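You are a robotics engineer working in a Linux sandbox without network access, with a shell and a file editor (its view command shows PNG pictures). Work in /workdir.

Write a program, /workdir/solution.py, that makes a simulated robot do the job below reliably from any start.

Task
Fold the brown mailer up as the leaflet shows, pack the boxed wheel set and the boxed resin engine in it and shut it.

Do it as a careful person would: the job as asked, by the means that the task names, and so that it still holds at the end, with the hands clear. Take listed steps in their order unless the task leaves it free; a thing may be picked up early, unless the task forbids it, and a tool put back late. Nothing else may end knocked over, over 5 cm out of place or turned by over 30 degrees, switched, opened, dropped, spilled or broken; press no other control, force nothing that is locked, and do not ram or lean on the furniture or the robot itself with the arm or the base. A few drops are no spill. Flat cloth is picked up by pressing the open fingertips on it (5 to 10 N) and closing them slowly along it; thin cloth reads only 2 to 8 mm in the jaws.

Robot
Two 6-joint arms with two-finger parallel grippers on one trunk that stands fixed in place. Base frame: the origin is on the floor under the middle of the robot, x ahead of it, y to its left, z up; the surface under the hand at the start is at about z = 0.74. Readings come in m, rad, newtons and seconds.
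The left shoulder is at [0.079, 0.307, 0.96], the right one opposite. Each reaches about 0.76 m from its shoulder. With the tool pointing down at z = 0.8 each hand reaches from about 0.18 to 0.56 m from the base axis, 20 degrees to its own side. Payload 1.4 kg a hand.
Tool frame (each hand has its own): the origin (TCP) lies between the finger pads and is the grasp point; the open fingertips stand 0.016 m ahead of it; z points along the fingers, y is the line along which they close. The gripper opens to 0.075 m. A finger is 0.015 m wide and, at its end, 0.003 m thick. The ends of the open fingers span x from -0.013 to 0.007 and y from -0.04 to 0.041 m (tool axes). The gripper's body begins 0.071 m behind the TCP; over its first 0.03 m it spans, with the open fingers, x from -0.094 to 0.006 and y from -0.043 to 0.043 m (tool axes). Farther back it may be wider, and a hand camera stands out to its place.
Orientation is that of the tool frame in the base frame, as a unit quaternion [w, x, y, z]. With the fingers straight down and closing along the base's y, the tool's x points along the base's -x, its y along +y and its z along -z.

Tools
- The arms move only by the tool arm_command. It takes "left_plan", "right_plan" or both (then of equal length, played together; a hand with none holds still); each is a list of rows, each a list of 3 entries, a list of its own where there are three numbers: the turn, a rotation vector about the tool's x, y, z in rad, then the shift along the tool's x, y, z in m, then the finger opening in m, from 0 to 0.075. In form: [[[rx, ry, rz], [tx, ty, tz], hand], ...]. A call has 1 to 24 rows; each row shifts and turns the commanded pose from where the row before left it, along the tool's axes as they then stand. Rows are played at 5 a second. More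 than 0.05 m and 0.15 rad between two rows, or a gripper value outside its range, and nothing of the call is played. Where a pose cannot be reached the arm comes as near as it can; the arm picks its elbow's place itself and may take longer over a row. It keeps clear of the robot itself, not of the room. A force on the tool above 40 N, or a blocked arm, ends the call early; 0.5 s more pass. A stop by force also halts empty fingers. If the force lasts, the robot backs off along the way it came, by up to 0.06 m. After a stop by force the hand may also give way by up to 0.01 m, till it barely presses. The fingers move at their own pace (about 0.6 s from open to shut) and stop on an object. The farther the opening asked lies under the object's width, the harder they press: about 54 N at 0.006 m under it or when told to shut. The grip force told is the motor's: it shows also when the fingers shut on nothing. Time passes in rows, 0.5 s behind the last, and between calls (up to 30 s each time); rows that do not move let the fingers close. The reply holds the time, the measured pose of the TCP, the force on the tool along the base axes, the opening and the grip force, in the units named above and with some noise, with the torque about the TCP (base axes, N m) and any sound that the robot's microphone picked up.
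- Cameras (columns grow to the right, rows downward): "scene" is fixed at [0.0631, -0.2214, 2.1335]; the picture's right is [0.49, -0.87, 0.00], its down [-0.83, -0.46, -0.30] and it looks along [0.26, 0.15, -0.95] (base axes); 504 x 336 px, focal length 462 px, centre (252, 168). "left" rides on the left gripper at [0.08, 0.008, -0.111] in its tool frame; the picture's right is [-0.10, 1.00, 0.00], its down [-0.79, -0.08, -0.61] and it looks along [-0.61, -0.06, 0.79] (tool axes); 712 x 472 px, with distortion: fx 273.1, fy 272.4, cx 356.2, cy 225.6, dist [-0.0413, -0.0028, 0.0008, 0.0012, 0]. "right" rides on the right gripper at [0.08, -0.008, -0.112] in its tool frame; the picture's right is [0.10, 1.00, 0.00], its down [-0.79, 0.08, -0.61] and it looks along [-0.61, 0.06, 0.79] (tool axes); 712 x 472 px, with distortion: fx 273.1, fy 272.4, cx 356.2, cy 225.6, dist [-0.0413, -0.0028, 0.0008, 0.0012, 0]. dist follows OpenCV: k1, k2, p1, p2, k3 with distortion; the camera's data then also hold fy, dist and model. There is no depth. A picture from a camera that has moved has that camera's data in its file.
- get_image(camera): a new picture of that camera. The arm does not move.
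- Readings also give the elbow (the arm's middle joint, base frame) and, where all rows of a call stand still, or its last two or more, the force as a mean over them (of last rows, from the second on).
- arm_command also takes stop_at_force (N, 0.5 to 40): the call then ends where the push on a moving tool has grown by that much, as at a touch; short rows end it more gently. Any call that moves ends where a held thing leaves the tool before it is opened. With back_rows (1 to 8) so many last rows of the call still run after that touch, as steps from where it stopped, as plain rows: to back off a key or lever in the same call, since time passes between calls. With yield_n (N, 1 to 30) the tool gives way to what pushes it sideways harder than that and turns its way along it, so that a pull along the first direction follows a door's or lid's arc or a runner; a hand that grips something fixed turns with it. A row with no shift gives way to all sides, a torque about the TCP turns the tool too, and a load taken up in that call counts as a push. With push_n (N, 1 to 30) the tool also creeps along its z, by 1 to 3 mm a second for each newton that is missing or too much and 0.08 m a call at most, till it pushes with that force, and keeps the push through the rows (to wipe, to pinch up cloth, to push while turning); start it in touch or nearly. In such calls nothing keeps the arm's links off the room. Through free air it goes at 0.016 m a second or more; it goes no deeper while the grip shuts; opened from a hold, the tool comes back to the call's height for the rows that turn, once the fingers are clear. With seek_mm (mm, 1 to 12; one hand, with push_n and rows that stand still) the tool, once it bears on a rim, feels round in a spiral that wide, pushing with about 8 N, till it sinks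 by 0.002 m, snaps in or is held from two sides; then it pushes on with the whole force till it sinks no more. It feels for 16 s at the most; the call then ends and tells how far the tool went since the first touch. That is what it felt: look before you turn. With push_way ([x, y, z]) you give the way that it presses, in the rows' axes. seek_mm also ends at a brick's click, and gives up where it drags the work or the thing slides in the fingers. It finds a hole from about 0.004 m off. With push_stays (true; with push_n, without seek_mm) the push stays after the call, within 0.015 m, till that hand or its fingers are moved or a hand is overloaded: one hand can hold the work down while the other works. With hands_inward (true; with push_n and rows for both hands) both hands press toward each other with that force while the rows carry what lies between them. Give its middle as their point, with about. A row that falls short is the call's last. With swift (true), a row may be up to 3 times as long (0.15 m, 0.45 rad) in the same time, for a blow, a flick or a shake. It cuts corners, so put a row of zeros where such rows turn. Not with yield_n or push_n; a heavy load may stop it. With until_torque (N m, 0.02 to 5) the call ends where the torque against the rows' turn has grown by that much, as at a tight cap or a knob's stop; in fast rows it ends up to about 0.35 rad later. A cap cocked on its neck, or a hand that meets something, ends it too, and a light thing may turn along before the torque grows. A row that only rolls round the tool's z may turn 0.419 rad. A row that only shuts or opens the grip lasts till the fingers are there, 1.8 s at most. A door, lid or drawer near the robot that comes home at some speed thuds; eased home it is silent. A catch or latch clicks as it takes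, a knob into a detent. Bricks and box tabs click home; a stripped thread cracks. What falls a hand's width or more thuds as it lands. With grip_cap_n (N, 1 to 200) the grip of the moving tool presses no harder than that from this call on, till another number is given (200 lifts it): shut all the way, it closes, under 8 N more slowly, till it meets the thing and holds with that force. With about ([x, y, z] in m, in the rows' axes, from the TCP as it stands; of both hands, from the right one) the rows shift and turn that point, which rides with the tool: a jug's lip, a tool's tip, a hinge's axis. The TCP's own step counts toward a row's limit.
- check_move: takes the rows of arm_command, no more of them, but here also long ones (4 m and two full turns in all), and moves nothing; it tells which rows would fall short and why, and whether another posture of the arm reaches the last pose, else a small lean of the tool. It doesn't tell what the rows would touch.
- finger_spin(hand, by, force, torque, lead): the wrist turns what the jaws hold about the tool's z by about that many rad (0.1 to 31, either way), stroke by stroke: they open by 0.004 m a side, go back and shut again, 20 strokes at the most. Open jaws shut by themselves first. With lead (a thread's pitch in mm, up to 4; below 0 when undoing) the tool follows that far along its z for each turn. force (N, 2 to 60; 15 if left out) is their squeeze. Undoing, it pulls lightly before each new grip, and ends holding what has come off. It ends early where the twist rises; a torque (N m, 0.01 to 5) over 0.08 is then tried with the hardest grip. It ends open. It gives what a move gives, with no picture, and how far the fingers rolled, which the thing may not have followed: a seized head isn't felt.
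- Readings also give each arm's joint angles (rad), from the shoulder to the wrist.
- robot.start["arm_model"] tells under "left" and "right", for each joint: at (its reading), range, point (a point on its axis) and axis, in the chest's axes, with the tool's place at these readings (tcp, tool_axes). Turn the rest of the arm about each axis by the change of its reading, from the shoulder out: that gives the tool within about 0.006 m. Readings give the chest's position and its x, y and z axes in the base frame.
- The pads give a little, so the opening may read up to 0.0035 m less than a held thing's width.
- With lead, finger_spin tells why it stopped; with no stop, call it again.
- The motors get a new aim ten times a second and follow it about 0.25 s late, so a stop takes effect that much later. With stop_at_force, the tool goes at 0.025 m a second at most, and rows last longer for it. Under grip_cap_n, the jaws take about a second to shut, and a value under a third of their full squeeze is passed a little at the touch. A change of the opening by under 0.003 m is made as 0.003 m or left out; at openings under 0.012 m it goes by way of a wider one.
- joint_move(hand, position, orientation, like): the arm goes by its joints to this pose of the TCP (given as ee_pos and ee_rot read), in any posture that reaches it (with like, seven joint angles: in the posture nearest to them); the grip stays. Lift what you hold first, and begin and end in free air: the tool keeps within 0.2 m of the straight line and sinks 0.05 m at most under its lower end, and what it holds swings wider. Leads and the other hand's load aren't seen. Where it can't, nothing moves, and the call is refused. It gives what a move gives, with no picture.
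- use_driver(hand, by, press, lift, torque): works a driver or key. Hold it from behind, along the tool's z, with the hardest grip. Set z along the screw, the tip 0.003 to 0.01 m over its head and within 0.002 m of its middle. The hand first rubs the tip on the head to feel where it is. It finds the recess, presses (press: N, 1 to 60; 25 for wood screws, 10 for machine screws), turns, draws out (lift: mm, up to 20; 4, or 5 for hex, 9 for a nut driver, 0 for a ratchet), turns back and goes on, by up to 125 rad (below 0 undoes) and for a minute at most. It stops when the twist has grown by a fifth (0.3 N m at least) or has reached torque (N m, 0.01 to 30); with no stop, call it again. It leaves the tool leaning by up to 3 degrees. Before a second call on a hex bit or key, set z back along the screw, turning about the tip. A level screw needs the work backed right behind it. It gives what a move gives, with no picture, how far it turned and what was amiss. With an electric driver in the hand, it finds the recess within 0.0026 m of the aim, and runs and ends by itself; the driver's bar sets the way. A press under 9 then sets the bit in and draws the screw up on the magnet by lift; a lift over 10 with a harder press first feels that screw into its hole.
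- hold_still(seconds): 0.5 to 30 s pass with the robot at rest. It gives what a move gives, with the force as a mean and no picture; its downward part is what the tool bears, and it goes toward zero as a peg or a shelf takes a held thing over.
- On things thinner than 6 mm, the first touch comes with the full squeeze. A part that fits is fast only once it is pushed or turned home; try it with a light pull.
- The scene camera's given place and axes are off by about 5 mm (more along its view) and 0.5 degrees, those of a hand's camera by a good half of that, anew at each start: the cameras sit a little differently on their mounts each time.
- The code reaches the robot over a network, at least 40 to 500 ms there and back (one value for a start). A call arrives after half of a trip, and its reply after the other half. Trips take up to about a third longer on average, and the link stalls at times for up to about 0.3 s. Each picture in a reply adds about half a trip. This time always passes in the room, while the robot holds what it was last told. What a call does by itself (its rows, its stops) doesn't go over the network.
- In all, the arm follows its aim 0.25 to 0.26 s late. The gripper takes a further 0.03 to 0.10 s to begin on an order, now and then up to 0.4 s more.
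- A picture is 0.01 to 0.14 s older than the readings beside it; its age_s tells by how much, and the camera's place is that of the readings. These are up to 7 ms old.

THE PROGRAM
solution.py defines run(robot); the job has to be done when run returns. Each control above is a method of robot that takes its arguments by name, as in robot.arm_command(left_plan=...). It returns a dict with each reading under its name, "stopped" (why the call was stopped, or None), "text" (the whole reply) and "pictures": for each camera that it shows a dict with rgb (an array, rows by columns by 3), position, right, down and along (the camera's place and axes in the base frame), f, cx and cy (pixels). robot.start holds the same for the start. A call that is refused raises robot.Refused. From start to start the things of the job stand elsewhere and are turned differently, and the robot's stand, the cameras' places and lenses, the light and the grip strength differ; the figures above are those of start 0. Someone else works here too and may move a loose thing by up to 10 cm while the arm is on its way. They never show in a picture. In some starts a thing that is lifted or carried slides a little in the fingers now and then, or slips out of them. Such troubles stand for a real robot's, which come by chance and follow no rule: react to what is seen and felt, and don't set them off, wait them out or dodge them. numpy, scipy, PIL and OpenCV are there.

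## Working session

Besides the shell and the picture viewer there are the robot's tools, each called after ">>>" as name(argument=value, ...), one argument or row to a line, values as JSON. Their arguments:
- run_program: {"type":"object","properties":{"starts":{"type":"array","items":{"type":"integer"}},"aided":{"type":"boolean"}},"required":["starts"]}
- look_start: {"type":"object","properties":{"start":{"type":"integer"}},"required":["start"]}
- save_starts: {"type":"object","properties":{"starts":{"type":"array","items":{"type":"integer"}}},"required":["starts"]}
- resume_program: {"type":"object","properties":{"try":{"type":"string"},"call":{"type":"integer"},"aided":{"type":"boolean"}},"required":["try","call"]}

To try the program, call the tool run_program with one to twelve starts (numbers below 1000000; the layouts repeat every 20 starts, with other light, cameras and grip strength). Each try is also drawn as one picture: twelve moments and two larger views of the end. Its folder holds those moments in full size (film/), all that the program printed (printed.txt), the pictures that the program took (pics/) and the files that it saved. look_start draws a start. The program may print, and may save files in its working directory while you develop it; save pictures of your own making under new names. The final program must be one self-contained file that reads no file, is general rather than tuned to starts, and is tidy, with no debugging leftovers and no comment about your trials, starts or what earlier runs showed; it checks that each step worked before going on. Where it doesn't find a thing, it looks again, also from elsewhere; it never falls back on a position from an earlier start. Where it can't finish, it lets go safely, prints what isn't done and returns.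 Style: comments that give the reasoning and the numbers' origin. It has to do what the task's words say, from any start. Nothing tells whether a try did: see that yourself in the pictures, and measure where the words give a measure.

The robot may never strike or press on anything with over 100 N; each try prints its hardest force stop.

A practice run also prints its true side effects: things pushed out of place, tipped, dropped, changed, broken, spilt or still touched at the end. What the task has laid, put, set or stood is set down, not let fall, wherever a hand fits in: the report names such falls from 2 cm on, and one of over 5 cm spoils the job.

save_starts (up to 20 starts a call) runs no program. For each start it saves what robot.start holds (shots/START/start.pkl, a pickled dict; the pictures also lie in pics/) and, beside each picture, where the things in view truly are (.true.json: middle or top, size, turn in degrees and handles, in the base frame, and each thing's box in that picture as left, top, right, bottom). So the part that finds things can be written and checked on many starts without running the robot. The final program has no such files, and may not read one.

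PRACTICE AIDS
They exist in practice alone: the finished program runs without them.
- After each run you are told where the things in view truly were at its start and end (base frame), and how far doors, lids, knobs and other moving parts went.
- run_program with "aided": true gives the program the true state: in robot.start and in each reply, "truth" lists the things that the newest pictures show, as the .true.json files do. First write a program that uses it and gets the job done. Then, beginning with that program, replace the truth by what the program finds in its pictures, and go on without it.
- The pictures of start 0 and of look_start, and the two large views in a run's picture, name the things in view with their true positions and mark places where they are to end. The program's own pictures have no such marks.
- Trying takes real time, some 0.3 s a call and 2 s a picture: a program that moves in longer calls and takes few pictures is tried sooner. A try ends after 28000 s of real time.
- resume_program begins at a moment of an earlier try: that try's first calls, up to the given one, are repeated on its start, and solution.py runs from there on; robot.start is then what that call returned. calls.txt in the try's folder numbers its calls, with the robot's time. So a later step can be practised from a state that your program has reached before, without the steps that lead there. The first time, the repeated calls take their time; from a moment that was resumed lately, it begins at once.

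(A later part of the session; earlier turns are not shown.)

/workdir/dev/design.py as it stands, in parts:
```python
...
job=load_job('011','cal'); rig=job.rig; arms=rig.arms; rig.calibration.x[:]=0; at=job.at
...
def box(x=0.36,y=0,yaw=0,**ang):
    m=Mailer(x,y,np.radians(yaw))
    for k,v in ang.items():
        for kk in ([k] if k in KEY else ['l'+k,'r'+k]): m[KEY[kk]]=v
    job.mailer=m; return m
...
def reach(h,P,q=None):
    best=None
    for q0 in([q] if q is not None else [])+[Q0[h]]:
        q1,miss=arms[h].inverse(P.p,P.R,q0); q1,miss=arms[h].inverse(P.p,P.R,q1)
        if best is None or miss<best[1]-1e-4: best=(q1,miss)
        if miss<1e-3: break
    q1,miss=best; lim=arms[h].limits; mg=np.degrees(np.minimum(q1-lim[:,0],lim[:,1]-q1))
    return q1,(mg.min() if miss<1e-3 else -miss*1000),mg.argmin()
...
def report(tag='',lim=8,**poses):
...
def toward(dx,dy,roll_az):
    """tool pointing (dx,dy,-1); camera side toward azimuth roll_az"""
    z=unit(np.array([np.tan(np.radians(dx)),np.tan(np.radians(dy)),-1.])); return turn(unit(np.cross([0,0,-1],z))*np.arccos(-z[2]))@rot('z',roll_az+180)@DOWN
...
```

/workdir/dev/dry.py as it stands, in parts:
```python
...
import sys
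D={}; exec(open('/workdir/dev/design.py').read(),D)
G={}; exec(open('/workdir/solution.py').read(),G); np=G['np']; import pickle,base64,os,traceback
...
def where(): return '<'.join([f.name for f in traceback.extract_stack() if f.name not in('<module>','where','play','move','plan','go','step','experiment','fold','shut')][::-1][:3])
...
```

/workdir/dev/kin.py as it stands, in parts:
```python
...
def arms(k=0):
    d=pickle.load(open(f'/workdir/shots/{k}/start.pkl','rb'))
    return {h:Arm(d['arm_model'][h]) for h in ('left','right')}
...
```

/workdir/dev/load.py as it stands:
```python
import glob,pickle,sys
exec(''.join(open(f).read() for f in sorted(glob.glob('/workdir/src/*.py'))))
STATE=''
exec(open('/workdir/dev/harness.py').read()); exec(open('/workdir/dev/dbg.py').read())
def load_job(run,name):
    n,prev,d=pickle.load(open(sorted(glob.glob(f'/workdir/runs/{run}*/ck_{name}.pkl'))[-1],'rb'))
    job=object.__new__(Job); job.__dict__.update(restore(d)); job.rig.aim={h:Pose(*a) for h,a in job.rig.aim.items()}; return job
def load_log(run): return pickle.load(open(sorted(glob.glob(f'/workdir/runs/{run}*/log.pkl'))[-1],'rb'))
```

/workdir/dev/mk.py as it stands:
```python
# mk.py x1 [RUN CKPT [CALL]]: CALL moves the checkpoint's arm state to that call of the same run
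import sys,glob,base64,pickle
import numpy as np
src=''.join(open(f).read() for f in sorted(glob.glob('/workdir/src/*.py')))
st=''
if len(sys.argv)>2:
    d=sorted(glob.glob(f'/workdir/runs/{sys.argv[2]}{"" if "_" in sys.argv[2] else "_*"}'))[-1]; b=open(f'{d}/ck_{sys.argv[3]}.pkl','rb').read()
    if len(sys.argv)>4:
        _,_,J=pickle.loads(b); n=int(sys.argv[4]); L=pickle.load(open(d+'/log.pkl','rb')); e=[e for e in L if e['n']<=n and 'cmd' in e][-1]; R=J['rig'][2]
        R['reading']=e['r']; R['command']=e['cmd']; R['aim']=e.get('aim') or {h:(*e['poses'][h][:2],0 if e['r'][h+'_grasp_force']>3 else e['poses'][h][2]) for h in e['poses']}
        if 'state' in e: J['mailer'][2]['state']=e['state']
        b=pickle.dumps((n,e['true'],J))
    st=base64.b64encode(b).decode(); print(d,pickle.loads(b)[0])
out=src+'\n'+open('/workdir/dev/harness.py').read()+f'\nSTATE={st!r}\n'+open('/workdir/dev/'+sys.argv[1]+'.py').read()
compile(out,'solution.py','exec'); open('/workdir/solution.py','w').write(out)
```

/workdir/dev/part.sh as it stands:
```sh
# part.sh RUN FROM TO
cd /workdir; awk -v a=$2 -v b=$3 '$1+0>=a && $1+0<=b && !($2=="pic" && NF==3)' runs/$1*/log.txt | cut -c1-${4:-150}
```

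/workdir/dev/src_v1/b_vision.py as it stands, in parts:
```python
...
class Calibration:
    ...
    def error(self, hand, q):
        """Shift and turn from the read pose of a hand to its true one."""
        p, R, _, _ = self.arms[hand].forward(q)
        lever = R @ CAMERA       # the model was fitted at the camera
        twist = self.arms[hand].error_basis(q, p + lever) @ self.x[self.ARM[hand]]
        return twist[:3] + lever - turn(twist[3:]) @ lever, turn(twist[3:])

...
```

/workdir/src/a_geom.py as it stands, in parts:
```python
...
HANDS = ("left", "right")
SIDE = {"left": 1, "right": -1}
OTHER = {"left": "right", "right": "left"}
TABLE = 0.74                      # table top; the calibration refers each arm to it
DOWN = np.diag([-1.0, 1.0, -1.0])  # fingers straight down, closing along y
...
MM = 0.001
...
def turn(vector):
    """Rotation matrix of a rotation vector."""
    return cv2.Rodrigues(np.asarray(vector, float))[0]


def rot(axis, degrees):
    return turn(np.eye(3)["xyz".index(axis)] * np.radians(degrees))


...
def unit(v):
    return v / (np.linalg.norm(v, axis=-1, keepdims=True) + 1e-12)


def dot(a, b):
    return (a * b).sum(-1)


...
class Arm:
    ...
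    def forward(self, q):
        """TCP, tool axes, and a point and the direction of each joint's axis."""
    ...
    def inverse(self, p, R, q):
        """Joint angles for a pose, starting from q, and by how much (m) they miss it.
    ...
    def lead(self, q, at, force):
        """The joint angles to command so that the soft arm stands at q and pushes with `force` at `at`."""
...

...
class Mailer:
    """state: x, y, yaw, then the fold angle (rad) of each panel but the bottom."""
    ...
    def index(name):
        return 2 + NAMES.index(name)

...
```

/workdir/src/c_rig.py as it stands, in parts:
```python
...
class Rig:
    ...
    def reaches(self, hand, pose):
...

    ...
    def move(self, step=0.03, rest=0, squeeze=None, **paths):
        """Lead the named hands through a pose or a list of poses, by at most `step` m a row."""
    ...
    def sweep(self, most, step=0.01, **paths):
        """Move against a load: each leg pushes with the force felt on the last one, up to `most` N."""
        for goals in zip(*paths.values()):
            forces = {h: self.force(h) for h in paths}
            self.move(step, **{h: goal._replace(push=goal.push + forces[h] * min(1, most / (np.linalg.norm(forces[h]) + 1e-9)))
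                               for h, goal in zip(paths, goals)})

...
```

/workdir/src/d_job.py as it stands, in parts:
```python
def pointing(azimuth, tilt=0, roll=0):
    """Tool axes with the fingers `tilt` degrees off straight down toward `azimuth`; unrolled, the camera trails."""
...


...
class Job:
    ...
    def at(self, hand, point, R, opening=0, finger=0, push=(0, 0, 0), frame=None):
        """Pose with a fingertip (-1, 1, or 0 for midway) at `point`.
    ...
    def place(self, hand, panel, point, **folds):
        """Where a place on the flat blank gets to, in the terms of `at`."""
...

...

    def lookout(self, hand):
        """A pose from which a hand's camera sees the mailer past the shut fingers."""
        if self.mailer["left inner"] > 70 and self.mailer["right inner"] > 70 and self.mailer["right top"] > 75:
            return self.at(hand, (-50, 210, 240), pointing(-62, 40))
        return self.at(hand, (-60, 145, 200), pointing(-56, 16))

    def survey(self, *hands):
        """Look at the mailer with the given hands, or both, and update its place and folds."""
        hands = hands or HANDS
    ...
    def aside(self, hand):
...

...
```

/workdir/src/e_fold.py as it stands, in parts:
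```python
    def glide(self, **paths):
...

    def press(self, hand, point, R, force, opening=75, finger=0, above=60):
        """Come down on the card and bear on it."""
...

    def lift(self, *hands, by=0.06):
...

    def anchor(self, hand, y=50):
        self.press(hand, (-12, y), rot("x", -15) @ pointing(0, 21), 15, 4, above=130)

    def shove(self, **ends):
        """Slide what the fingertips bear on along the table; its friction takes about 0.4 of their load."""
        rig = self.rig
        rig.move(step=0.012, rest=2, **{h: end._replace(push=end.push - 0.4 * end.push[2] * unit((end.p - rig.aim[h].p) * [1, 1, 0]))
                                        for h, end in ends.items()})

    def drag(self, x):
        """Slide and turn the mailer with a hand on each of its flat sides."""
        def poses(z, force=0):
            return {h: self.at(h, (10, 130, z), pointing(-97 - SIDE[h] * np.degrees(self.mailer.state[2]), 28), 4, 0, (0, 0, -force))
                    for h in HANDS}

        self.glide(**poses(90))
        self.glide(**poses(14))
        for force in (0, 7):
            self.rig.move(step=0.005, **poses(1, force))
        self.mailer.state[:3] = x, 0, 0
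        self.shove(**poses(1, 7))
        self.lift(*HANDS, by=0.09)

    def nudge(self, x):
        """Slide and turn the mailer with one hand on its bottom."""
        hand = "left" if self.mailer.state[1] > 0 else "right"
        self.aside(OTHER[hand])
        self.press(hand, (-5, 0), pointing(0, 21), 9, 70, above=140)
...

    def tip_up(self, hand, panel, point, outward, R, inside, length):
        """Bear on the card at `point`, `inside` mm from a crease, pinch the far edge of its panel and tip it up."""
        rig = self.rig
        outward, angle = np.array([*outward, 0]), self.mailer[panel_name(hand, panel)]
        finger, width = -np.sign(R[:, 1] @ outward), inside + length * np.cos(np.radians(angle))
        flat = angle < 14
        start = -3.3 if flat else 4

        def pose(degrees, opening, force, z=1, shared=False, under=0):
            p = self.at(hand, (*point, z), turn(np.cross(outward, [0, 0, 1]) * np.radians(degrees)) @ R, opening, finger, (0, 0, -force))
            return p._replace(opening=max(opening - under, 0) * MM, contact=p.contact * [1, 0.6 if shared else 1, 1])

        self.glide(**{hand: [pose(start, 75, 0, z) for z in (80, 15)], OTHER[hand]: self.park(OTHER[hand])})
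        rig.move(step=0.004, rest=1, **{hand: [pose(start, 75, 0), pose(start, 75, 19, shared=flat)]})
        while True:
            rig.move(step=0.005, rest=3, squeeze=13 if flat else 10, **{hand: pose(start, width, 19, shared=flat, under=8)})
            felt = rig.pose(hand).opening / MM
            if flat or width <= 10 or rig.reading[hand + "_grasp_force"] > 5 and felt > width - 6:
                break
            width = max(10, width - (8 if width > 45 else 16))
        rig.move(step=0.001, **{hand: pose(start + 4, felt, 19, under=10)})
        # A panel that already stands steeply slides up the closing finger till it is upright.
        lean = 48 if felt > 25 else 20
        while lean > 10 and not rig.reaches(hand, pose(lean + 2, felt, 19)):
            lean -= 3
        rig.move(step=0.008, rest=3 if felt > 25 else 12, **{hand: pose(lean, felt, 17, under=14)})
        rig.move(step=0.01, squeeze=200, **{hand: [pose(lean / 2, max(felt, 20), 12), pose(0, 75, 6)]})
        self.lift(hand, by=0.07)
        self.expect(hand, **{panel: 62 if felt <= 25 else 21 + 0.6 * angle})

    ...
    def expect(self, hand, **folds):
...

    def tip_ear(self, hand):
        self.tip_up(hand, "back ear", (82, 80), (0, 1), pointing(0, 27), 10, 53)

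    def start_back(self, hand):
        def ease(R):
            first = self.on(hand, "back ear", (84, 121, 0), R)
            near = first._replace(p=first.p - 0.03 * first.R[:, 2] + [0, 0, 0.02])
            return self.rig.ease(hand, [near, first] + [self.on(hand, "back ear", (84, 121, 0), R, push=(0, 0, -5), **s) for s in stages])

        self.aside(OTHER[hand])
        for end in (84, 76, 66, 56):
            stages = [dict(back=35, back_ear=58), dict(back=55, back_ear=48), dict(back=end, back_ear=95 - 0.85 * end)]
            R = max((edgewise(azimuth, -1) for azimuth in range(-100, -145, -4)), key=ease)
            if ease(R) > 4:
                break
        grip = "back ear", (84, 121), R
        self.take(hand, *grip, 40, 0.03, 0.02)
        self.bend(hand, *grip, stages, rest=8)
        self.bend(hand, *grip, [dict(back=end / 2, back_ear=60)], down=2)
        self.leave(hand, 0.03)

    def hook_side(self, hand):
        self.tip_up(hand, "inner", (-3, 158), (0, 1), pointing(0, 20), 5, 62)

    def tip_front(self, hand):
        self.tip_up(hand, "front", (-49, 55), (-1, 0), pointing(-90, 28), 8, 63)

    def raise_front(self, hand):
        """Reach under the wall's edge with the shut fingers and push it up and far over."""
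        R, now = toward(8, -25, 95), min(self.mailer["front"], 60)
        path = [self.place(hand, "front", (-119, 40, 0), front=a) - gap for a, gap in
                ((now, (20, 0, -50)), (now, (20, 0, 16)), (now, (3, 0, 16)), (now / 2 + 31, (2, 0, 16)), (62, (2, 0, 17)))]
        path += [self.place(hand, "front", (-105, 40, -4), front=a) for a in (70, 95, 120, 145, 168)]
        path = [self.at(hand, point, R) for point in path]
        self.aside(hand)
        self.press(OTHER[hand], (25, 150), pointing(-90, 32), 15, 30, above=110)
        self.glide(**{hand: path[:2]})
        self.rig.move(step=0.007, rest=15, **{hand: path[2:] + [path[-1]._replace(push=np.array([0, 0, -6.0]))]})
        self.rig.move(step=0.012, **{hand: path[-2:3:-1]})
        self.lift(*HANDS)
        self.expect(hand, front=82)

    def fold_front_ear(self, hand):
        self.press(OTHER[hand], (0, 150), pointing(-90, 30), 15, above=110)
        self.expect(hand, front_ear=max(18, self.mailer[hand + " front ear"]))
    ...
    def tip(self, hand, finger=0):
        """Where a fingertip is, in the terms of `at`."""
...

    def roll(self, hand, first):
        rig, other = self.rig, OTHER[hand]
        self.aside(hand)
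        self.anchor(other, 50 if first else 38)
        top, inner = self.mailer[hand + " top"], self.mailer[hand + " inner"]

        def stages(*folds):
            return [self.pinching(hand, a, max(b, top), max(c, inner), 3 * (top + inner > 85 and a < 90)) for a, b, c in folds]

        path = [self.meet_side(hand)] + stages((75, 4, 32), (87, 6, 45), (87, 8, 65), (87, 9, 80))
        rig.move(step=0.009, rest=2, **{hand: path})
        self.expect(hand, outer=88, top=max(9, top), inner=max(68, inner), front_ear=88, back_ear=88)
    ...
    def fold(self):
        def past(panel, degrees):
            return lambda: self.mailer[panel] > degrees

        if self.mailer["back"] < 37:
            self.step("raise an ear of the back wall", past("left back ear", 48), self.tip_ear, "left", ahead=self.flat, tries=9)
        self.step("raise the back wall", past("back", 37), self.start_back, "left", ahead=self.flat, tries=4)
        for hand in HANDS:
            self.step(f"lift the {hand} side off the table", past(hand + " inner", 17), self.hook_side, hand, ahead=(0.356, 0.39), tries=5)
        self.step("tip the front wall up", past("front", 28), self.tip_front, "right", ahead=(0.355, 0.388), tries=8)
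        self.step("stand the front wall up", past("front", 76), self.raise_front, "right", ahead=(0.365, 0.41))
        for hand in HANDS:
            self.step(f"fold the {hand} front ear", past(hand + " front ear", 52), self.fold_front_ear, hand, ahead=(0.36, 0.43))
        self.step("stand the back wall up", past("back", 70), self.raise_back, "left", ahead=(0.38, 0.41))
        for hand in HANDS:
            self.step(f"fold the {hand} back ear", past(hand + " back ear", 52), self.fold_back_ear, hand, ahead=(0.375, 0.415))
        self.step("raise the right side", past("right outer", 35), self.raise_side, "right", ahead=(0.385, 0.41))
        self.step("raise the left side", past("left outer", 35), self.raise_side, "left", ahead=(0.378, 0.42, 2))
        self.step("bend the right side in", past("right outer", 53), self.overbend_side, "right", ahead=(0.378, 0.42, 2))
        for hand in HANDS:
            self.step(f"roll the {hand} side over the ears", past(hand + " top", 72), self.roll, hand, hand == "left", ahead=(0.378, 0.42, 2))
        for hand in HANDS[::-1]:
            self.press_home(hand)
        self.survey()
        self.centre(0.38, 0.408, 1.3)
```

```bash
cd /workdir && cat dev/steps.py; python3 dev/steps.py 091 9 | cut -c1-210
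```

```text
import sys,glob,re,time
print(time.strftime('%T'))
for d in sorted(glob.glob(f'/workdir/runs/{sys.argv[1]}*')):
    print('==',d[14:]); out=[]; prev={}
    for l in open(d+'/log.txt').read().split('\n'):
        if l.startswith('STEP'): out.append(re.sub(r'\b(the|of|off|table|within|over|wall|lid(?= t=\d+ ))\b ','',l[5:])+':')
        elif not out: continue
        elif l.startswith('  M'):
            m,a=l[4:].split(')',1); a=dict(x.split('=') for x in a.split('|')[0].split())
            out[-1]+=' '+m.replace(' ','')+')'+' '.join(k+v for k,v in a.items() if abs(int(v)-int(prev.get(k,0)))>3)+('|'+l.split('|')[1] if '|' in l else ''); prev=a
        elif l.startswith('TROUBLE'): out[-1]+=' !'+l[8:90]
        elif l.startswith('[('): out[-1]+=' END '+l[-(70 if 'Failure' in l else 250):]
        elif l.startswith('  item'): out[-1]+=l[6:].replace(', ',',')
        elif re.match(r'\d+ .*\{',l):
            t=l[l.index('{'):]; k='short' if 'reach' in t else 'lost' if 'held thing' in t else 'click' if 'click' in t else t[:70]
            if '['+k not in out[-1]: out[-1]+=' [%s %s]'%(k,l.split()[0])
    print('\n'.join(o for o in out[-int(sys.argv[2]) if len(sys.argv)>2 else 0:] if 'bring' not in o or 'END' in o or '!' in o))
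02:12:11
== 091_start21
271 stand front up t=494: (436,1,1,18,0)
309 stand front up t=560: (450,-1,1,20,0)
347 stand front up t=627: (450,2,1,21,0) END ), ('step', 'raise Failure(what)')] Failure('stand the front wall up')
== 091_start22
92 bring mailer reach t=155: (278,-2,1,-5,0) END tep', 'raise Failure(what)')] Failure('bring the mailer within reach')
== 091_start24
134 raise an ear back t=181: [short 136] (284,6,1,4,0)lbe24
160 raise an ear back t=213: [short 162] (283,6,1,4,0)lbe36
187 raise an ear back t=245: [short 189] (279,20,1,3,0)lbe63
223 raise back t=287: (275,23,1,2,0)B22
243 raise back t=322: (279,18,1,-1,0)B35
254 raise back t=345: (271,25,1,-6,0)
274 raise back t=381: (279,20,1,-6,0) END tar'), ('step', 'raise Failure(what)')] Failure('raise the back wall')
== 091_start26
308 stand front up t=564: (441,0,1,19,0)
355 stand front up t=641: (442,-2,1,19,0) END ), ('step', 'raise Failure(what)')] Failure('stand the front wall up')
== 091_start28
105 raise an ear back t=181: [short 107] (278,-4,1,3,0)lbe32
117 raise an ear back t=206: [short 119] (278,-4,1,3,0)lbe41
129 raise an ear back t=232: [short 131] (278,-4,1,3,0)lbe62
144 raise back t=262: (273,-2,1,3,0)B23
155 raise back t=288: (265,3,0,-1,0)B35
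175 raise back t=327: (263,11,0,-5,0)
195 raise back t=366: (264,12,0,-7,0) END tar'), ('step', 'raise Failure(what)')] Failure('raise the back wall')
== 091_start29
83 raise an ear back t=134: (295,11,1,3,0)lbe24
93 raise an ear back t=156: [lost 98] (294,11,1,2,0)lbe32
104 raise an ear back t=180: (295,12,1,2,0)lbe41
114 raise an ear back t=202: (294,11,1,1,0)lbe63
127 raise back t=231: (292,12,1,1,0)B23
138 raise back t=255: (286,20,1,-3,0)B36
149 raise back t=280: (278,27,0,-7,0)
169 raise back t=319: (285,20,1,-8,0) END tar'), ('step', 'raise Failure(what)')] Failure('raise the back wall')
== 091_start34
56 bring mailer reach t=81: [short 57] !a move fell short: row 1 (row 1: the arm would meet the robot's body; short by 0.0 (253,-26,0,-26,0)
63 bring mailer reach t=88: [short 64] !a move fell short: row 1 (row 1: the arm would meet the robot's body; short by 0.0 (253,-26,0,-26,0)
70 bring mailer reach t=95: [short 71] !a move fell short: row 1 (row 1: the arm would meet the robot's body; short by 0.0 (253,-26,0,-26,0)
77 bring mailer reach t=103: [short 78] !a move fell short: row 1 (row 1: the arm would meet the robot's body; short by 0.0 (253,-26,0,-26,0)
84 bring mailer reach t=110: [short 85] !a move fell short: row 1 (row 1: the arm would meet the robot's body; short by 0.0 (253,-26,0,-26,0) END tep', 'raise Failure(what)')] Failure('bring the mailer within r
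== 091_start35
286 stand front up t=525: (446,2,1,19,0)
333 stand front up t=606: (444,-1,1,16,0) END ), ('step', 'raise Failure(what)')] Failure('stand the front wall up')
```

```bash
cd /workdir && for s in 21 26 35; do python3 dev/steps.py 091_start$s | head -n -3 | cut -c1-110 | sed 's/ t=[0-9]*//; s/raise an ear back/ear/' | tr '\n' ';'; echo; done; sh dev/part.sh 091_start21 271 280 150; echo; sh dev/part.sh 091_start22 56 92 190 | grep -v "^.*pic"; echo; sh dev/part.sh 091_start34 50 60 330; sh dev/part.sh 091_start28 106 108 300
```

```text
02:17:08;== 091_start21;74 ear: (351,-8,1,2,0)lbe17;84 ear: (351,-10,1,2,0)lbe22;94 ear: (350,-12,1,2,0)lbe26;104 ear: (350,-14,1,2,0)lbe34;114 ear: [lost 119] (351,-14,1,2,0)lbe30;125 ear: (351,-17,0,2,0)lbe40;135 ear: (351,-17,1,1,0)lbe62;148 raise back: (348,-13,1,1,0)B23;159 raise back: (346,-11,0,0,0)B37;170 raise back: (343,-7,0,-1,0);190 lift left side: (356,-6,1,-2,0)li18;200 lift right side: (356,-6,1,-2,0)ri16;210 lift right side: (357,-4,1,-2,0)ri25;220 tip front up: [short 222] (358,-3,0,-2,0)F17;242 tip front up: (361,-4,0,-2,0)F25;252 tip front up: (363,-4,0,-1,0)F32;
02:17:08;== 091_start26;75 ear: (321,2,1,2,0)lbe18;85 ear: (321,0,1,2,0)lbe23;95 ear: (320,-1,1,2,0)lbe27;105 ear: (320,-3,0,2,0)lbe34;115 ear: (319,-6,1,2,0)lbe41;125 ear: [lost 132] (319,-6,1,2,0)lbe61;139 raise back: (315,1,0,3,0)B28;150 raise back: (308,11,1,0,0)B35;170 raise back: (313,8,0,-3,0)B38;190 lift left side: (354,-1,1,1,0)li17;200 lift left side: (355,-5,1,1,0)li25;210 lift right side: [lost 216] (355,-4,1,1,0)ri17;221 lift right side: (355,-1,1,1,0)ri26;231 tip front up: (357,-1,0,1,0)F16;241 tip front up: (360,-1,0,2,0)F26;251 tip front up: (362,-1,0,2,0)F33;
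02:17:08;== 091_start35;66 ear: (314,6,1,-4,0)lbe17;76 ear: (313,4,1,-4,0)lbe22;86 ear: (313,2,1,-4,0)lbe27;96 ear: (312,0,1,-4,0)lbe32;106 ear: (312,0,1,-4,0)lbe40;116 ear: (313,-1,1,-4,0)lbe62;129 raise back: (313,-1,1,-3,0)B28;140 raise back: (311,0,0,-4,0)B37;151 raise back: (305,4,1,-6,0);180 lift left side: (366,-1,1,-1,0)li24;190 lift right side: (366,-2,1,-1,0)ri18;200 tip front up: [short 202] (366,-2,0,-1,0)F11;217 tip front up: [short 219] (365,-3,0,-1,0)F30;
272  R -65,426,184 F0.2,-0.2,0.1  
273  L 9,150,14|39,150,14 F-0.1,0.1,0.3 g30/0  
274  L 8,152,0|38,152,0 F-0.1,-0.4,-14.8 g30/0  
275  R -130,41,16 F-0.7,0.8,2.8  
276  R -61,65,15 F5.5,-2.9,-3.3 M=(423,-3,1,13,0) F=28 B=36 
277  R -51,69,-0 F3.9,-2.4,-6.7 M=(436,1,0,18,0) F=13 
278  R -87,40,41 F0.5,-0.6,-1.5 M=(436,1,1,18,0) F=33 
279  L 14,156,61|44,157,61 F0.0,0.3,-0.4 g30/0 R -84,39,105 F0.4,-0.6,-1.9  
280  L -61,144,200 F-0.2,-0.3,0.1 R -60,145,200 F0.1,-0.1,-0.2  

57  L 8,130,88 F0.0,0.3,1.1 g4/0 R 8,131,88 F0.3,0.8,1.9 g4/0  
58  L 9,130,12 F-0.4,0.3,1.4 g4/0 R 10,131,14 F0.1,-0.1,-0.2 g4/0  
59  L 9,129,3 F0.4,-0.3,-1.4 g4/0 R 10,130,2 F-0.0,-1.1,-3.4 g4/0  
60  L 9,130,2 F0.3,-0.3,-7.8 g4/0 R 10,131,2 F-0.2,-1.0,-9.8 g4/0  
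61  L 12,130,2 F-2.6,1.7,-7.0 g4/0 R -16,132,2 F5.6,-0.3,-11.9 g3/0 M=(274,-4,0,-11,0) 
62  L 12,129,93 F0.0,-0.1,-0.8 g4/0 R -15,131,94 F0.0,0.0,-1.7 g4/0 M=(274,-4,1,-11,0) 
63  L -60,144,200 F-0.2,0.0,0.1 R -59,145,201 F-0.3,-0.2,-0.5  
66  L 9,130,90 F-0.0,0.2,0.2 g4/0 R 9,131,88 F-0.0,0.1,1.1 g4/0  
67  L 9,130,14 F0.3,-0.1,-0.5 g4/0 R 9,130,14 F-0.0,-0.3,-0.3 g4/0  
68  L 9,130,2 F0.5,-0.6,-1.9 g4/0 R 9,131,2 F0.2,-1.1,-2.7 g4/0 M=(274,-4,0,-11,0) 
69  L 9,131,2 F0.3,-0.4,-8.4 g4/0 R 9,132,1 F0.0,-0.8,-8.7 g4/0  
70  L 13,128,1 F-3.2,1.8,-5.8 g4/0 R -16,133,2 F5.7,-0.8,-12.2 g3/0 M=(275,-2,0,-8,0) 
71  L 14,127,91 F-0.1,0.4,0.4 g4/0 R -15,131,92 F0.2,0.5,-0.0 g4/0 M=(275,-3,1,-8,0) 
72  L -60,145,200 F-0.1,-0.1,0.2 R -59,145,200 F-0.2,-0.1,-0.1  
75  L 9,131,89 F-0.1,0.0,0.3 g4/0 R 9,130,89 F-0.2,-0.0,0.7 g4/0  
76  L 8,131,13 F-0.1,0.3,1.0 g4/0 R 9,131,13 F0.0,0.4,1.2 g4/0  
77  L 8,131,3 F0.4,-0.8,-2.4 g4/0 R 9,130,2 F0.2,-0.8,-2.5 g4/0 M=(275,-3,0,-8,0) 
78  L 9,132,2 F0.3,-0.7,-8.8 g4/0 R 9,131,2 F0.2,-0.6,-8.9 g4/0  
79  L 10,130,2 F-2.5,0.7,-8.1 g4/0 R -8,132,2 F4.8,-1.0,-11.4 g4/0 M=(278,-2,0,-6,0) 
80  L 10,130,93 F0.1,0.0,-0.6 g4/0 R -7,130,93 F0.3,0.3,-0.8 g4/0 M=(278,-2,1,-6,0) 
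81  L -60,146,201 F0.1,-0.2,-0.8 R -59,145,200 F-0.2,-0.1,-0.2  
84  L 11,130,90 F-0.0,0.1,0.1 g4/0 R 10,132,88 F-0.1,0.2,1.3 g4/0  
85  L 9,129,14 F-0.0,0.1,0.3 g4/0 R 9,131,14 F0.1,-0.3,-0.4 g4/0  
86  L 9,131,3 F0.4,-0.7,-2.3 g4/0 R 10,131,2 F0.2,-1.0,-2.8 g4/0 M=(278,-2,0,-6,0) 
87  L 8,131,2 F0.3,-0.7,-8.7 g4/0 R 10,132,2 F0.1,-0.7,-8.8 g4/0  
88  L 12,130,2 F-2.9,0.5,-7.6 g4/0 R -8,133,2 F4.6,-0.9,-11.3 g3/0  
89  L 14,130,92 F-0.0,0.0,-0.1 g4/0 R -8,131,93 F0.1,0.3,-0.8 g4/0 M=(278,-2,1,-6,0) 
90  L -59,145,200 F-0.1,-0.0,-0.0 R -59,145,200 F-0.3,-0.0,0.2  

50  R 306,191,96|315,209,96 F-0.1,0.2,0.2 g20/0 resin=(447,-342,0,-44,0) 
52  R 298,203,114 F0.7,-0.4,-2.2  
54  L -58,144,200 F0.1,0.0,-0.2 R -62,143,199 F0.4,0.3,1.4  
57  L -33,140,156 F14.2,-13.4,-52.6 g2/0 R -35,140,161 F-5.2,-23.6,-78.2 g2/0  {'right hand out of reach, approached as far as the arm can': "row 4 (row 4: the arm would meet the robot's body; short by 0.005 m and 0.052 rad)"}
58  L -29,139,150 F13.1,-12.7,-47.8 g2/0 R -35,140,161 F-5.2,-23.6,-78.2 g2/0  {'right hand out of reach, approached as far as the arm can': "row 1 (row 1: the arm would meet the robot's body; short by 0.011 m and 0.087 rad)"}
59  L -37,134,149|-21,143,149 F-0.2,0.3,0.7 g18/0 R -44,139,161|-26,142,161 F0.3,0.2,0.3 g18/0  
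60  L -43,151,238|-27,160,238 F-0.1,-0.0,-0.5 g18/0 R -45,158,250|-27,161,249 F0.3,-0.5,-2.1 g18/0  
106  L 81,81,15|81,155,20 F0.3,-0.1,-0.3 g75/0 R -6,418,184 F0.1,-0.1,-0.2  
107  L 77,84,-1|77,158,4 F0.1,0.2,-18.9 g74/0  {'left hand out of reach, approached as far as the arm can': "row 11 (row 11: the arm would meet the robot's body; short by 0.006 m and 0.017 rad)"}
108  L 77,84,-1|77,158,4 F0.1,0.2,-19.0 g74/0  {'left hand out of reach, approached as far as the arm can': "row 1 (row 1: the arm would meet the robot's body; short by 0.006 m and 0.017 rad)"}
```

```bash
cd /workdir && cat > dev/d1.py <<'EOF'
exec(open('/workdir/dev/design.py').read())
h='right'; R=toward(8,-25,95); now=32
H=at('left',(25,150,1),pointing(-90,32),30)
for a,g in ((32,(20,0,16)),(32,(3,0,16)),(47,(2,0,16)),(62,(2,0,17))):
    box(0.385,0,0,F=a,B=36,li=20,ri=25,lbe=60); p=job.place(h,'front',(-119,40,0))-g; print(p,end=''); report(a,right=at(h,p,R),left=at('left',(25,150,1),pointing(-90,32),30))
EOF
python3 dev/d1.py | cut -c1-220; grep -n "STEP" runs/091_start26/log.txt | tail -6; sh dev/part.sh 091_start26 310 316 150;  sh dev/part.sh 091_start35 288 294 150; ls runs/091_start21/film runs/091_start21/pics | head -20; sed -n 276,278p runs/091_start21/calls.txt | cut -c1-300
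```

```text
[-129.5   40.    18.5]32 |R j3:37 body23  |L j6:46 table:-1(f+1@0) lo:-1(f+1@0) lt:1(f+1@4) li:5(f+1@8) |gap 130 hg 85
[-112.5   40.    18.5]32 |R j3:40 F:-4(f-1@17) |L j6:46 table:-1(f+1@0) lo:-1(f+1@0) lt:1(f+1@4) li:5(f+1@8) |gap 121 hg 84
[-101.1   40.    31.1]47 |R j3:42 F:-5(f-1@17) |L j6:46 table:-1(f+1@0) lo:-1(f+1@0) lt:1(f+1@4) li:5(f+1@8) |gap 119 hg 85
[-87.8  40.   39.6]62 |R j3:45 F:-5(f-1@18) |L j6:46 table:-1(f+1@0) lo:-1(f+1@0) lt:1(f+1@4) li:5(f+1@8) |gap 117 hg 82
382:STEP 308 stand the front wall up t=564
395:STEP 319 bring the mailer within reach t=592
406:STEP 328 bring the mailer within reach t=605
417:STEP 337 bring the mailer within reach t=617
428:STEP 346 bring the mailer within reach t=629
439:STEP 355 stand the front wall up t=641
310  L 8,150,13|37,150,13 F-0.1,0.2,0.7 g30/0  
311  L 7,152,2|37,152,1 F0.2,-0.6,-16.1 g30/0  
312  R -129,42,19 F0.1,-0.2,0.0  
313  R -69,64,15 F6.0,-2.5,-3.6 M=(430,-3,0,15,0) F=26 
314  R -61,68,-2 F4.4,-2.2,-6.8 M=(441,0,0,19,0) F=10 B=35 
315  R -88,39,41 F0.0,-0.1,-0.8 M=(441,0,1,19,0) F=30 
316  L 15,153,62|45,153,62 F0.3,0.0,-0.4 g30/0 R -88,38,103 F0.3,-0.3,-1.4  
288  L 8,152,12|38,152,12 F-0.3,0.3,0.9 g30/0  
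289  L 7,153,1|37,153,1 F0.2,-0.9,-16.1 g30/0  
290  R -132,40,12 F-0.4,0.2,0.8  
291  R -59,69,13 F5.5,-3.5,-2.3 M=(443,1,0,18,0) F=21 B=36 
292  R -59,71,-5 F4.2,-2.5,-4.9 M=(446,2,0,19,0) F=5 B=37 
293  R -86,41,39 F0.1,-0.2,0.0 M=(446,2,1,19,0) F=23 L=0 
294  L 14,155,61|44,155,61 F-0.1,0.3,0.1 g30/0 R -84,42,101 F0.6,-0.7,-1.4  
runs/091_start21/film:
00_0s.png
01_32s.png
02_55s.png
03_85s.png
04_122s.png
05_153s.png
06_214s.png
07_269s.png
08_379s.png
09_525s.png
10_585s.png
11_655s.png

runs/091_start21/pics:
000_left.json
000_left.png
000_right.json
000_right.png
000_scene.json
276 511.7 s arm_command
277 516.1 s arm_command
278 518.7 s arm_command
```

```bash
cd /workdir && cat > dev/ed.py <<'EOF'
class Ed:
    def __init__(e,name):
        import glob; e.p=glob.glob(f'/workdir/src/{name}*.py')[0]; e.s=open(e.p).read()
    def __enter__(e): return e
    def __exit__(e,t,*a):
        if t is None: open(e.p,'w').write(e.s)
    def rep(e,a,b,n=1):
        assert e.s.count(a)==n,(a,e.s.count(a)); e.s=e.s.replace(a,b)
    def fn(e,name,new):
        """replace the def `name` (method or function) by new text"""
        import re
        m=re.search(r'^( *)def '+name+r'\(',e.s,re.M); assert m,name
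        n=re.compile(r'^ {0,%d}\S'%len(m.group(1)),re.M).search(e.s,e.s.index('\n',m.end())+1); j=n.start() if n else len(e.s)
        old=e.s[m.start():j]; tail=old[len(old.rstrip('\n')):]
        e.s=e.s[:m.start()]+(new.strip('\n')+tail if new.strip() else '')+e.s[j:]
EOF
python3 - <<'EOF'
exec(open('/workdir/dev/ed.py').read())
with Ed('e_') as e:
    e.fn('shove','''
    def shove(self, **ends):
        """Slide what the fingertips bear on along the table; its friction takes about 0.4 of their load."""
        rig = self.rig
        pulls = {h: -0.4 * end.push[2] * unit((end.p - rig.aim[h].p) * [1, 1, 0]) for h, end in ends.items()}
        for _ in range(4):
            rig.move(step=0.012, rest=2, **{h: end._replace(push=end.push + pulls[h]) for h, end in ends.items()})
            if all(np.linalg.norm((end.p - rig.pose(h).p)[:2]) < 0.007 for h, end in ends.items()):
                break
            # The soft arm has stopped short: pull with what it takes, but not so hard that the fingertips slip.
            pulls = {h: limited(rig.force(h) * [1, 1, 0], -0.8 * end.push[2]) for h, end in ends.items()}
''')
    e.fn('drag','''
    def drag(self, x):
        """Slide and turn the mailer with a hand on each of its flat sides, or on a wing where the side is too near."""
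        near = {h: self.at(h, (10, 130, 0), DOWN).p[0] < 0.28 and self.mailer["back"] < 5 for h in HANDS}

        def poses(z, force=0):
            return {h: self.at(h, (175, 112, z) if near[h] else (10, 130, z),
                               pointing(-97 + 25 * near[h] - SIDE[h] * np.degrees(self.mailer.state[2]), 28), 4, 0, (0, 0, -force))
                    for h in HANDS}

        self.glide(**poses(90))
        self.glide(**poses(14))
        for force in (0, 6):
            self.rig.move(step=0.005, **poses(1, force))
        self.mailer.state[:3] = x, 0, 0
        self.shove(**poses(1, 6))
        self.lift(*HANDS, by=0.09)
''')
    e.rep("start = -3.3 if flat else 4","start = -3.3 if flat else -1.5")
    e.rep("felt = rig.pose(hand).opening / MM\n","felt = min(width, rig.pose(hand).opening / MM)\n")
    e.rep("def tip_up(self, hand, panel, point, outward, R, inside, length):","def tip_up(self, hand, panel, point, outward, azimuth, inside, length, lean=55):")
    e.rep('''        finger, width = -np.sign(R[:, 1] @ outward), inside''','''        finger, width = -np.sign(pointing(azimuth)[:, 1] @ outward), inside''')
    e.rep('''            p = self.at(hand, (*point, z), turn(np.cross(outward, [0, 0, 1]) * np.radians(degrees)) @ R, opening, finger, (0, 0, -force))
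''','''            R = turn(np.cross(outward, [0, 0, 1]) * np.radians(degrees)) @ pointing(azimuth, tilt)
            p = self.at(hand, (*point, z), R, opening, finger, (0, 0, -force))
''')
    e.rep('''        self.glide(**{hand: [pose(start, 75, 0, z)''','''        eases = {}
        for tilt in range(14, 32, 3):
            eases[tilt] = rig.ease(hand, [pose(start, 75, 19), pose(lean / 2, width, 19), pose(lean, width, 17)])
        tilt = max(eases, key=eases.get)
        self.glide(**{hand: [pose(start, 75, 0, z)''')
    e.rep('''        lean = 48 if felt > 25 else 20
        while lean > 10 and not rig.reaches(hand, pose(lean + 2, felt, 19)):
''','''        lean = lean if felt > 25 else 20
        while lean > 40 and rig.ease(hand, [pose(lean, felt, 17)]) < 0:
''')
    e.rep("(0, 1), pointing(0, 27), 10, 53)","(0, 1), 0, 10, 53)")
    e.rep("(0, 1), pointing(0, 20), 5, 62)","(0, 1), 0, 5, 62)")
    e.rep("(-1, 0), pointing(-90, 28), 8, 63)","(-1, 0), -90, 8, 63, 50)")
    e.rep("for end in (84, 76, 66, 56):","for end in (96, 88, 78, 66, 56):")
    e.rep("range(-100, -145, -4)","range(-100, -151, -5)")
    e.rep("back_ear=95 - 0.85 * end","back_ear=96 - 0.87 * end")
    e.fn('raise_front','''
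    def raise_front(self, hand):
        """Carry the wall's edge up on the pad of a finger, then push the wall far over with its tip."""
        R, now = toward(12, -25, 92), min(self.mailer["front"], 60)
        path = [self.place(hand, "front", (-119, 35, 0), front=a) - gap for a, gap in
                ((now, (14, 0, -50)), (now, (14, 0, 17)), (now, (-2, 0, 17)), (now / 2 + 31, (-2, 0, 13)), (62, (-2, 0, 10)))]
        path += [self.place(hand, "front", (x, 35, -2), front=a) for x, a in ((-111, 78), (-111, 100), (-107, 122), (-106, 145), (-106, 166))]
        path = [self.at(hand, point, R, 36, -np.sign(R[0, 1])) for point in path]
        self.aside(hand)
        self.press(OTHER[hand], (25, 150), pointing(-90, 32), 15, 30, above=110)
        self.glide(**{hand: path[:2]})
        self.rig.move(step=0.007, **{hand: path[2:7]})
        self.rig.move(step=0.007, rest=15, **{hand: path[7:] + [path[-1]._replace(push=np.array([0, 0, -6.0]))]})
        self.rig.move(step=0.012, **{hand: path[-2:3:-1]})
        self.lift(*HANDS)
        self.expect(hand, front=82)
''')
    e.rep('''        if self.mailer["back"] < 37:''','''        if self.mailer["back"] < 31:''')
    e.rep('''past("back", 37), self.start_back, "left", ahead=self.flat, tries=4)''','''past("back", 31), self.start_back, "left", ahead=(self.flat[0] - 0.01, self.flat[1] + 0.01, 1.8), tries=4)''')
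    e.rep('''self.tip_ear, "left", ahead=self.flat,''','''self.tip_ear, "left", ahead=(*self.flat, 1.3),''')
    e.rep('''past("front", 28), self.tip_front, "right", ahead=(0.355, 0.388)''','''past("front", 24), self.tip_front, "right", ahead=(0.362, 0.39)''')
    e.rep("ahead=(0.356, 0.39), tries=5","ahead=(0.362, 0.39), tries=5")
    e.rep("ahead=(0.365, 0.41)","ahead=(0.36, 0.41)")
with Ed('a_') as e:
    e.rep('''def dot(a, b):''','''def limited(v, most):
    return v * min(1, most / (np.linalg.norm(v) + 1e-12))


def dot(a, b):''')
with Ed('c_') as e:
    e.rep('''            forces = {h: self.force(h) for h in paths}
            self.move(step, **{h: goal._replace(push=goal.push + forces[h] * min(1, most / (np.linalg.norm(forces[h]) + 1e-9)))
                               for h, goal in zip(paths, goals)})''','''            self.move(step, **{h: goal._replace(push=goal.push + limited(self.force(h), most)) for h, goal in zip(paths, goals)})''')
    e.fn('reaches',''); e.fn('solve','')
with Ed('d_') as e:
    e.fn('lookout','''
    def lookout(self, hand):
        """A pose from which a hand's camera sees the mailer past the shut fingers."""
        frame = Mailer(*np.clip(self.mailer.state[:3], (0.32, -0.1, -0.1), (0.45, 0.1, 0.1)))
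        if self.mailer["left inner"] > 70 and self.mailer["right inner"] > 70 and self.mailer["right top"] > 75:
            return self.at(hand, (-50, 210, 240), pointing(-62, 40), frame=frame)
        return self.at(hand, (-60, 145, 200), pointing(-56, 16), frame=frame)
''')
EOF
grep -n "reaches\|\.solve(h" src/*.py; sed -i 's/^        tilt = max(eases, key=eases.get)/&\n        LOG("tilt", panel, {k: round(v) for k, v in eases.items()})/' src/e_fold.py; echo "print(*[l for l in G['_lines'] if l.startswith('tilt')],sep='\n')" >> dev/dry.py
python3 dev/mk.py x1 091_start34 cal && python3 dev/dry.py | grep -v "lift<\|free_box\|seat<" | cut -c1-170 | uniq | grep -v "^--" | head -60
```

```text
/workdir/runs/091_start34 31
body 7 gap 99 (31, 'l3') tip_up<hook_side
body 8 gap 99 (32, 'l3') tip_up<hook_side
body 13 gap 99 (36, 'l3') tip_up<hook_side
body 8 gap 99 (31, 'r3') tip_up<hook_side
body 9 gap 99 (32, 'r3') tip_up<hook_side
body 16 gap 99 (36, 'r3') tip_up<hook_side
PATH left lfe:-0(u+1@65 row11/12) glide<press<anchor
PATH right rfe:-4(f-1@13 row2/12) ro:-5(f-1@28 row3/12) rt:-7(f-1@35 row3/12) ri:-13(palm@99 row2/12) overbend_side
PATH right ri:-3(f-1@41 row8/9) glide<take<erect
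PATH left table:-1(f-1@0 row2/3) pack
PATH right table:-1(f+1@0 row2/3) pack
body 99 gap 99 (5, 'l6') glide<pinch_wing
dry ok, 1021 s
tilt back ear {14: -19, 17: -22, 20: -25, 23: -25, 26: -25, 29: -24}
tilt back ear {14: -21, 17: -24, 20: -27, 23: -27, 26: -26, 29: -26}
tilt inner {14: -15, 17: -14, 20: -13, 23: -12, 26: -12, 29: -12}
tilt inner {14: -15, 17: -14, 20: -13, 23: -12, 26: -12, 29: -11}
tilt front {14: -6, 17: -8, 20: -11, 23: -12, 26: -12, 29: -12}
tilt front {14: -7, 17: -10, 20: -13, 23: -14, 26: -14, 29: -14}
```

```bash
cd /workdir && python3 - <<'EOF'
exec(open('/workdir/dev/ed.py').read())
with Ed('c_') as e:
    e.fn('ease','''
    def ease(self, hand, poses):
        """Least room that the poses leave: degrees to a joint's end, or mm to the table or the robot's own body."""
        arm, q, least = self.arms[hand], np.array([0, 0.2, 1.6, 1.3, 1.57, 0]), np.inf
        for p, R, opening, push, contact in poses:
            table = (p + self.OUTLINE[self.OUTLINE[:, 2] < 0] @ R.T)[:, 2] - TABLE
            q = arm.inverse(p, R, q)[0]
            shift, twist = self.calibration.error(hand, q)
            q, miss = arm.inverse(p - shift, twist.T @ R, q)
            led = arm.lead(q, p - shift + R @ contact, push)
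            p, R, _, _ = arm.forward(led)
            ends = np.degrees(np.minimum(led - arm.limits[:, 0], arm.limits[:, 1] - led)) - [0, 0, 20, 0, 10, 0]
            x, _, z = (p + self.OUTLINE @ R.T).T
            body = np.where(z > 0.88, np.hypot(np.maximum(x - 0.15, 0), z - 0.88), x - 0.15) - 0.015
            least = min(least, ends.min() - 3 * miss / MM, body.min() / MM, table.min() / MM)
        return least
''')
EOF
cat > dev/d1.py <<'EOF'
exec(open('/workdir/dev/design.py').read())
for name,h,x,point,out,az,w in (('ear','left',0.283,(82,80),(0,1),0,63),('ear','left',0.345,(82,80),(0,1),0,63),('hook','left',0.372,(-3,158),(0,1),0,67),('front','right',0.372,(-49,55),(-1,0),-90,71)):
    box(x); out=np.array([*out,0]); f=-np.sign(pointing(az)[:,1]@out)
    for tilt in (10,15,20,27):
        s='%s %.3f t%d'%(name,x,tilt)
        for lean,o,F in ((-3,75,15),(-3,75,19),(25,w,18),(48,w,17),(55,w,17),(55,w,12)):
            P=at(h,(*point,1),turn(np.cross(out,[0,0,1])*np.radians(lean))@pointing(az,tilt),o,f,(0,0,-F)); q,mg,j=reach(h,P); q2,mg2,j2=reach(h,led(h,P))
            s+=' | %d: %.0f (j%d %.0f j%d %.0f)'%(lean,rig.ease(h,[P]),j+1,mg,j2+1,mg2)
        print(s)
EOF
python3 dev/d1.py
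```

```text
ear 0.283 t10 | -3: 39 (j3 62 j3 59) | -3: 39 (j3 62 j3 59) | 25: 42 (j4 36 j4 42) | 48: 14 (j4 2 j4 15) | 55: -119 (j4 -45 j4 15) | 55: -123 (j4 -45 j4 11)
ear 0.283 t15 | -3: 34 (j3 56 j3 54) | -3: 33 (j3 56 j3 53) | 25: 46 (j4 42 j4 46) | 48: 20 (j4 8 j4 20) | 55: -56 (j4 -24 j4 15) | 55: -60 (j4 -24 j4 11)
ear 0.283 t20 | -3: 23 (j3 51 j3 48) | -3: 16 (j3 51 j3 48) | 25: 37 (j4 48 j4 51) | 48: 25 (j4 14 j4 25) | 55: 14 (j4 2 j4 15) | 55: 10 (j4 2 j4 11)
ear 0.283 t27 | -3: 3 (j3 44 j3 41) | -3: -7 (j3 44 j3 40) | 25: 16 (j5 52 j4 58) | 48: 31 (j4 24 j4 33) | 55: 23 (j4 11 j4 23) | 55: 19 (j4 11 j4 19)
ear 0.345 t10 | -3: 56 (j4 59 j4 57) | -3: 56 (j4 59 j4 57) | 25: 34 (j4 29 j4 34) | 48: -104 (j4 -38 j4 12) | 55: -159 (j4 -57 j4 12) | 55: -162 (j4 -57 j4 9)
ear 0.345 t15 | -3: 50 (j4 66 j4 63) | -3: 49 (j4 66 j4 62) | 25: 40 (j4 37 j4 40) | 48: 8 (j4 -1 j4 12) | 55: -131 (j4 -48 j4 12) | 55: -134 (j4 -48 j4 9)
ear 0.345 t20 | -3: 43 (j3 66 j3 63) | -3: 42 (j3 66 j3 62) | 25: 46 (j4 45 j4 46) | 48: 18 (j4 9 j4 18) | 55: 3 (j4 -3 j4 12) | 55: 0 (j4 -3 j4 9)
ear 0.345 t27 | -3: 35 (j3 58 j3 55) | -3: 34 (j3 58 j3 54) | 25: 49 (j5 53 j4 55) | 48: 30 (j4 23 j4 30) | 55: 18 (j4 8 j4 18) | 55: 15 (j4 8 j4 15)
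hook 0.372 t10 | -3: 32 (j3 54 j3 52) | -3: 32 (j3 54 j3 52) | 25: 49 (j4 48 j4 53) | 48: 32 (j4 21 j4 32) | 55: 24 (j4 10 j4 24) | 55: 20 (j4 10 j4 20)
hook 0.372 t15 | -3: 26 (j3 48 j3 46) | -3: 26 (j3 48 j3 46) | 25: 43 (j4 55 j4 58) | 48: 38 (j4 28 j4 38) | 55: 29 (j4 17 j4 29) | 55: 26 (j4 17 j4 26)
hook 0.372 t20 | -3: 20 (j3 43 j3 40) | -3: 19 (j3 43 j3 40) | 25: 37 (j5 57 j3 57) | 48: 39 (j4 35 j4 43) | 55: 30 (j4 24 j4 35) | 55: 30 (j4 24 j4 32)
hook 0.372 t27 | -3: 5 (j3 35 j3 33) | -3: -5 (j3 35 j3 32) | 25: 15 (j3 51 j3 49) | 48: 33 (j5 36 j5 46) | 55: 27 (j5 31 j5 42) | 55: 27 (j5 31 j5 39)
front 0.372 t10 | -3: 32 (j3 55 j3 52) | -3: 29 (j3 55 j3 52) | 25: 39 (j4 33 j4 39) | 48: 6 (j4 -3 j4 15) | 55: -16 (j4 -11 j4 18) | 55: -20 (j4 -11 j4 13)
front 0.372 t15 | -3: 28 (j3 50 j3 48) | -3: 24 (j3 50 j3 47) | 25: 43 (j4 38 j4 43) | 48: 14 (j4 2 j4 15) | 55: -6 (j4 -8 j4 17) | 55: -10 (j4 -8 j4 13)
front 0.372 t20 | -3: 23 (j3 46 j3 43) | -3: 20 (j3 46 j3 43) | 25: 46 (j4 42 j4 46) | 48: 18 (j4 5 j4 18) | 55: 2 (j4 -5 j4 15) | 55: -2 (j4 -5 j4 11)
front 0.372 t27 | -3: 17 (j3 40 j3 37) | -3: 13 (j3 40 j3 37) | 25: 47 (j4 49 j4 51) | 48: 24 (j4 12 j4 24) | 55: 12 (j4 -1 j4 15) | 55: 8 (j4 -1 j4 11)
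```

```bash
cd /workdir && python3 dev/mk.py x1 091_start34 cal && NEAR=1 python3 dev/dry.py | grep -v "lift<\|free_box\|seat<\|roll\|tuck\|pinch_\|crease_\|pack" | cut -c1-170 | uniq | grep -v "^--" | head -40
```

```text
/workdir/runs/091_start34 31
near l:table:-5(f+1@0) tip_up<tip_ear
near l:table:-4(f+1@0) tip_up<tip_ear
near l:lw:-4(u+1@84) take<start_back
near l:lw:-1(u+1@65) take<start_back
near l:lw:-14(palm@100) bend<start_back
near l:lw:-1(u+1@65) bend<start_back
near l:lw:-4(u+1@84) leave<start_back
near l:table:-4(f+1@0) tip_up<hook_side
near l:lbe:-3(f-1@44) tip_up<hook_side
near r:table:-4(f-1@0) tip_up<hook_side
near r:table:-5(f+1@0) tip_up<tip_front
near r:table:-4(f+1@0) tip_up<tip_front
near l:lw:1(u-1@68) r:rw:-3(u+1@60) bend<raise_back
near l:lw:0(u+1@68) bend<raise_back
near l:lfe:4(u+1@79) press<anchor<raise_side
near r:rfe:4(u-1@79) press<anchor<raise_side
PATH left lfe:-0(u+1@65 row11/12) glide<press<anchor
near l:lfe:2(u+1@63) glide<press<anchor
near l:lfe:-4(u+1@74) press<anchor<overbend_side
near l:lfe:-4(u+1@74) r:rfe:-1(f-1@43) r:ri:5(u-1@87) overbend_side
PATH right rfe:-4(f-1@13 row2/12) ro:-5(f-1@28 row3/12) rt:-7(f-1@35 row3/12) ri:-13(palm@99 row2/12) overbend_side
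near l:lfe:-4(u+1@74) overbend_side
PATH right ri:-3(f-1@41 row8/9) glide<take<erect
near r:T:4(palm@81) glide<press_home
near r:L:3(palm@82) r:T:3(palm@82) press_home
near l:T:4(palm@81) glide<press_home
near l:L:3(palm@82) l:T:3(palm@82) press_home
dry ok, 1023 s
tilt back ear {14: 2, 17: 7, 20: 13, 23: 5, 26: -4, 29: -13}
tilt back ear {14: 2, 17: 7, 20: 13, 23: 7, 26: -3, 29: -12}
tilt inner {14: 27, 17: 25, 20: 21, 23: 13, 26: 2, 29: -8}
tilt inner {14: 27, 17: 25, 20: 21, 23: 14, 26: 4, 29: -6}
tilt front {14: 3, 17: 7, 20: 11, 23: 15, 26: 16, 29: 13}
tilt front {14: 2, 17: 7, 20: 11, 23: 15, 26: 18, 29: 16}
```

```bash
cd /workdir && python3 - <<'EOF'
exec(open('/workdir/dev/ed.py').read())
with Ed('e_') as e:
    e.rep("for tilt in range(14, 32, 3):","for tilt in (20, 23, 26):")
    e.rep("def anchor(self, hand, y=50):","def anchor(self, hand, y=47):")
    e.rep('self.press(hand, (-12, y), rot("x", -15)','self.press(hand, (-8, y), rot("x", -15)')
    e.rep("50 if first else 38","47 if first else 38")
EOF
python3 dev/mk.py x1 091_start21 cal && NEAR=1 python3 dev/dry.py | grep "anchor\|UNREACH\|dry ok\|Error\|raise_side\|raise_front" | cut -c1-170 | uniq; python3 dev/mk.py x1
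```

```text
/workdir/runs/091_start21 31
PATH left table:-6(f+1@0 row2/7) lo:-3(f+1@5 row2/7) lt:-3(f-1@4 row2/7) li:-1(f+1@9 row2/7) lift<raise_front
PATH right F:-3(f+1@3 row3/7) lift<raise_front
near l:lfe:5(palm@81) press<anchor<raise_side
PATH left table:-9(f+1@0 row2/10) bot:-1(f+1@8 row2/10) lfe:-2(u+1@81 row2/10) lift<raise_side
near r:rfe:5(palm@81) press<anchor<raise_side
PATH right table:-9(f-1@0 row2/10) bot:-1(f-1@8 row2/10) rfe:-3(u-1@80 row2/10) lift<raise_side
PATH left lfe:1(u+1@66 row11/12) glide<press<anchor
near l:lfe:3(u+1@64) glide<press<anchor
near l:lfe:-2(u+1@74) press<anchor<overbend_side
near r:rfe:3(palm@83) press<anchor<roll
near l:L:5(palm@81) l:lo:3(palm@83) l:lt:3(palm@83) l:li:3(u+1@76) press<anchor<roll
dry ok, 1031 s
```

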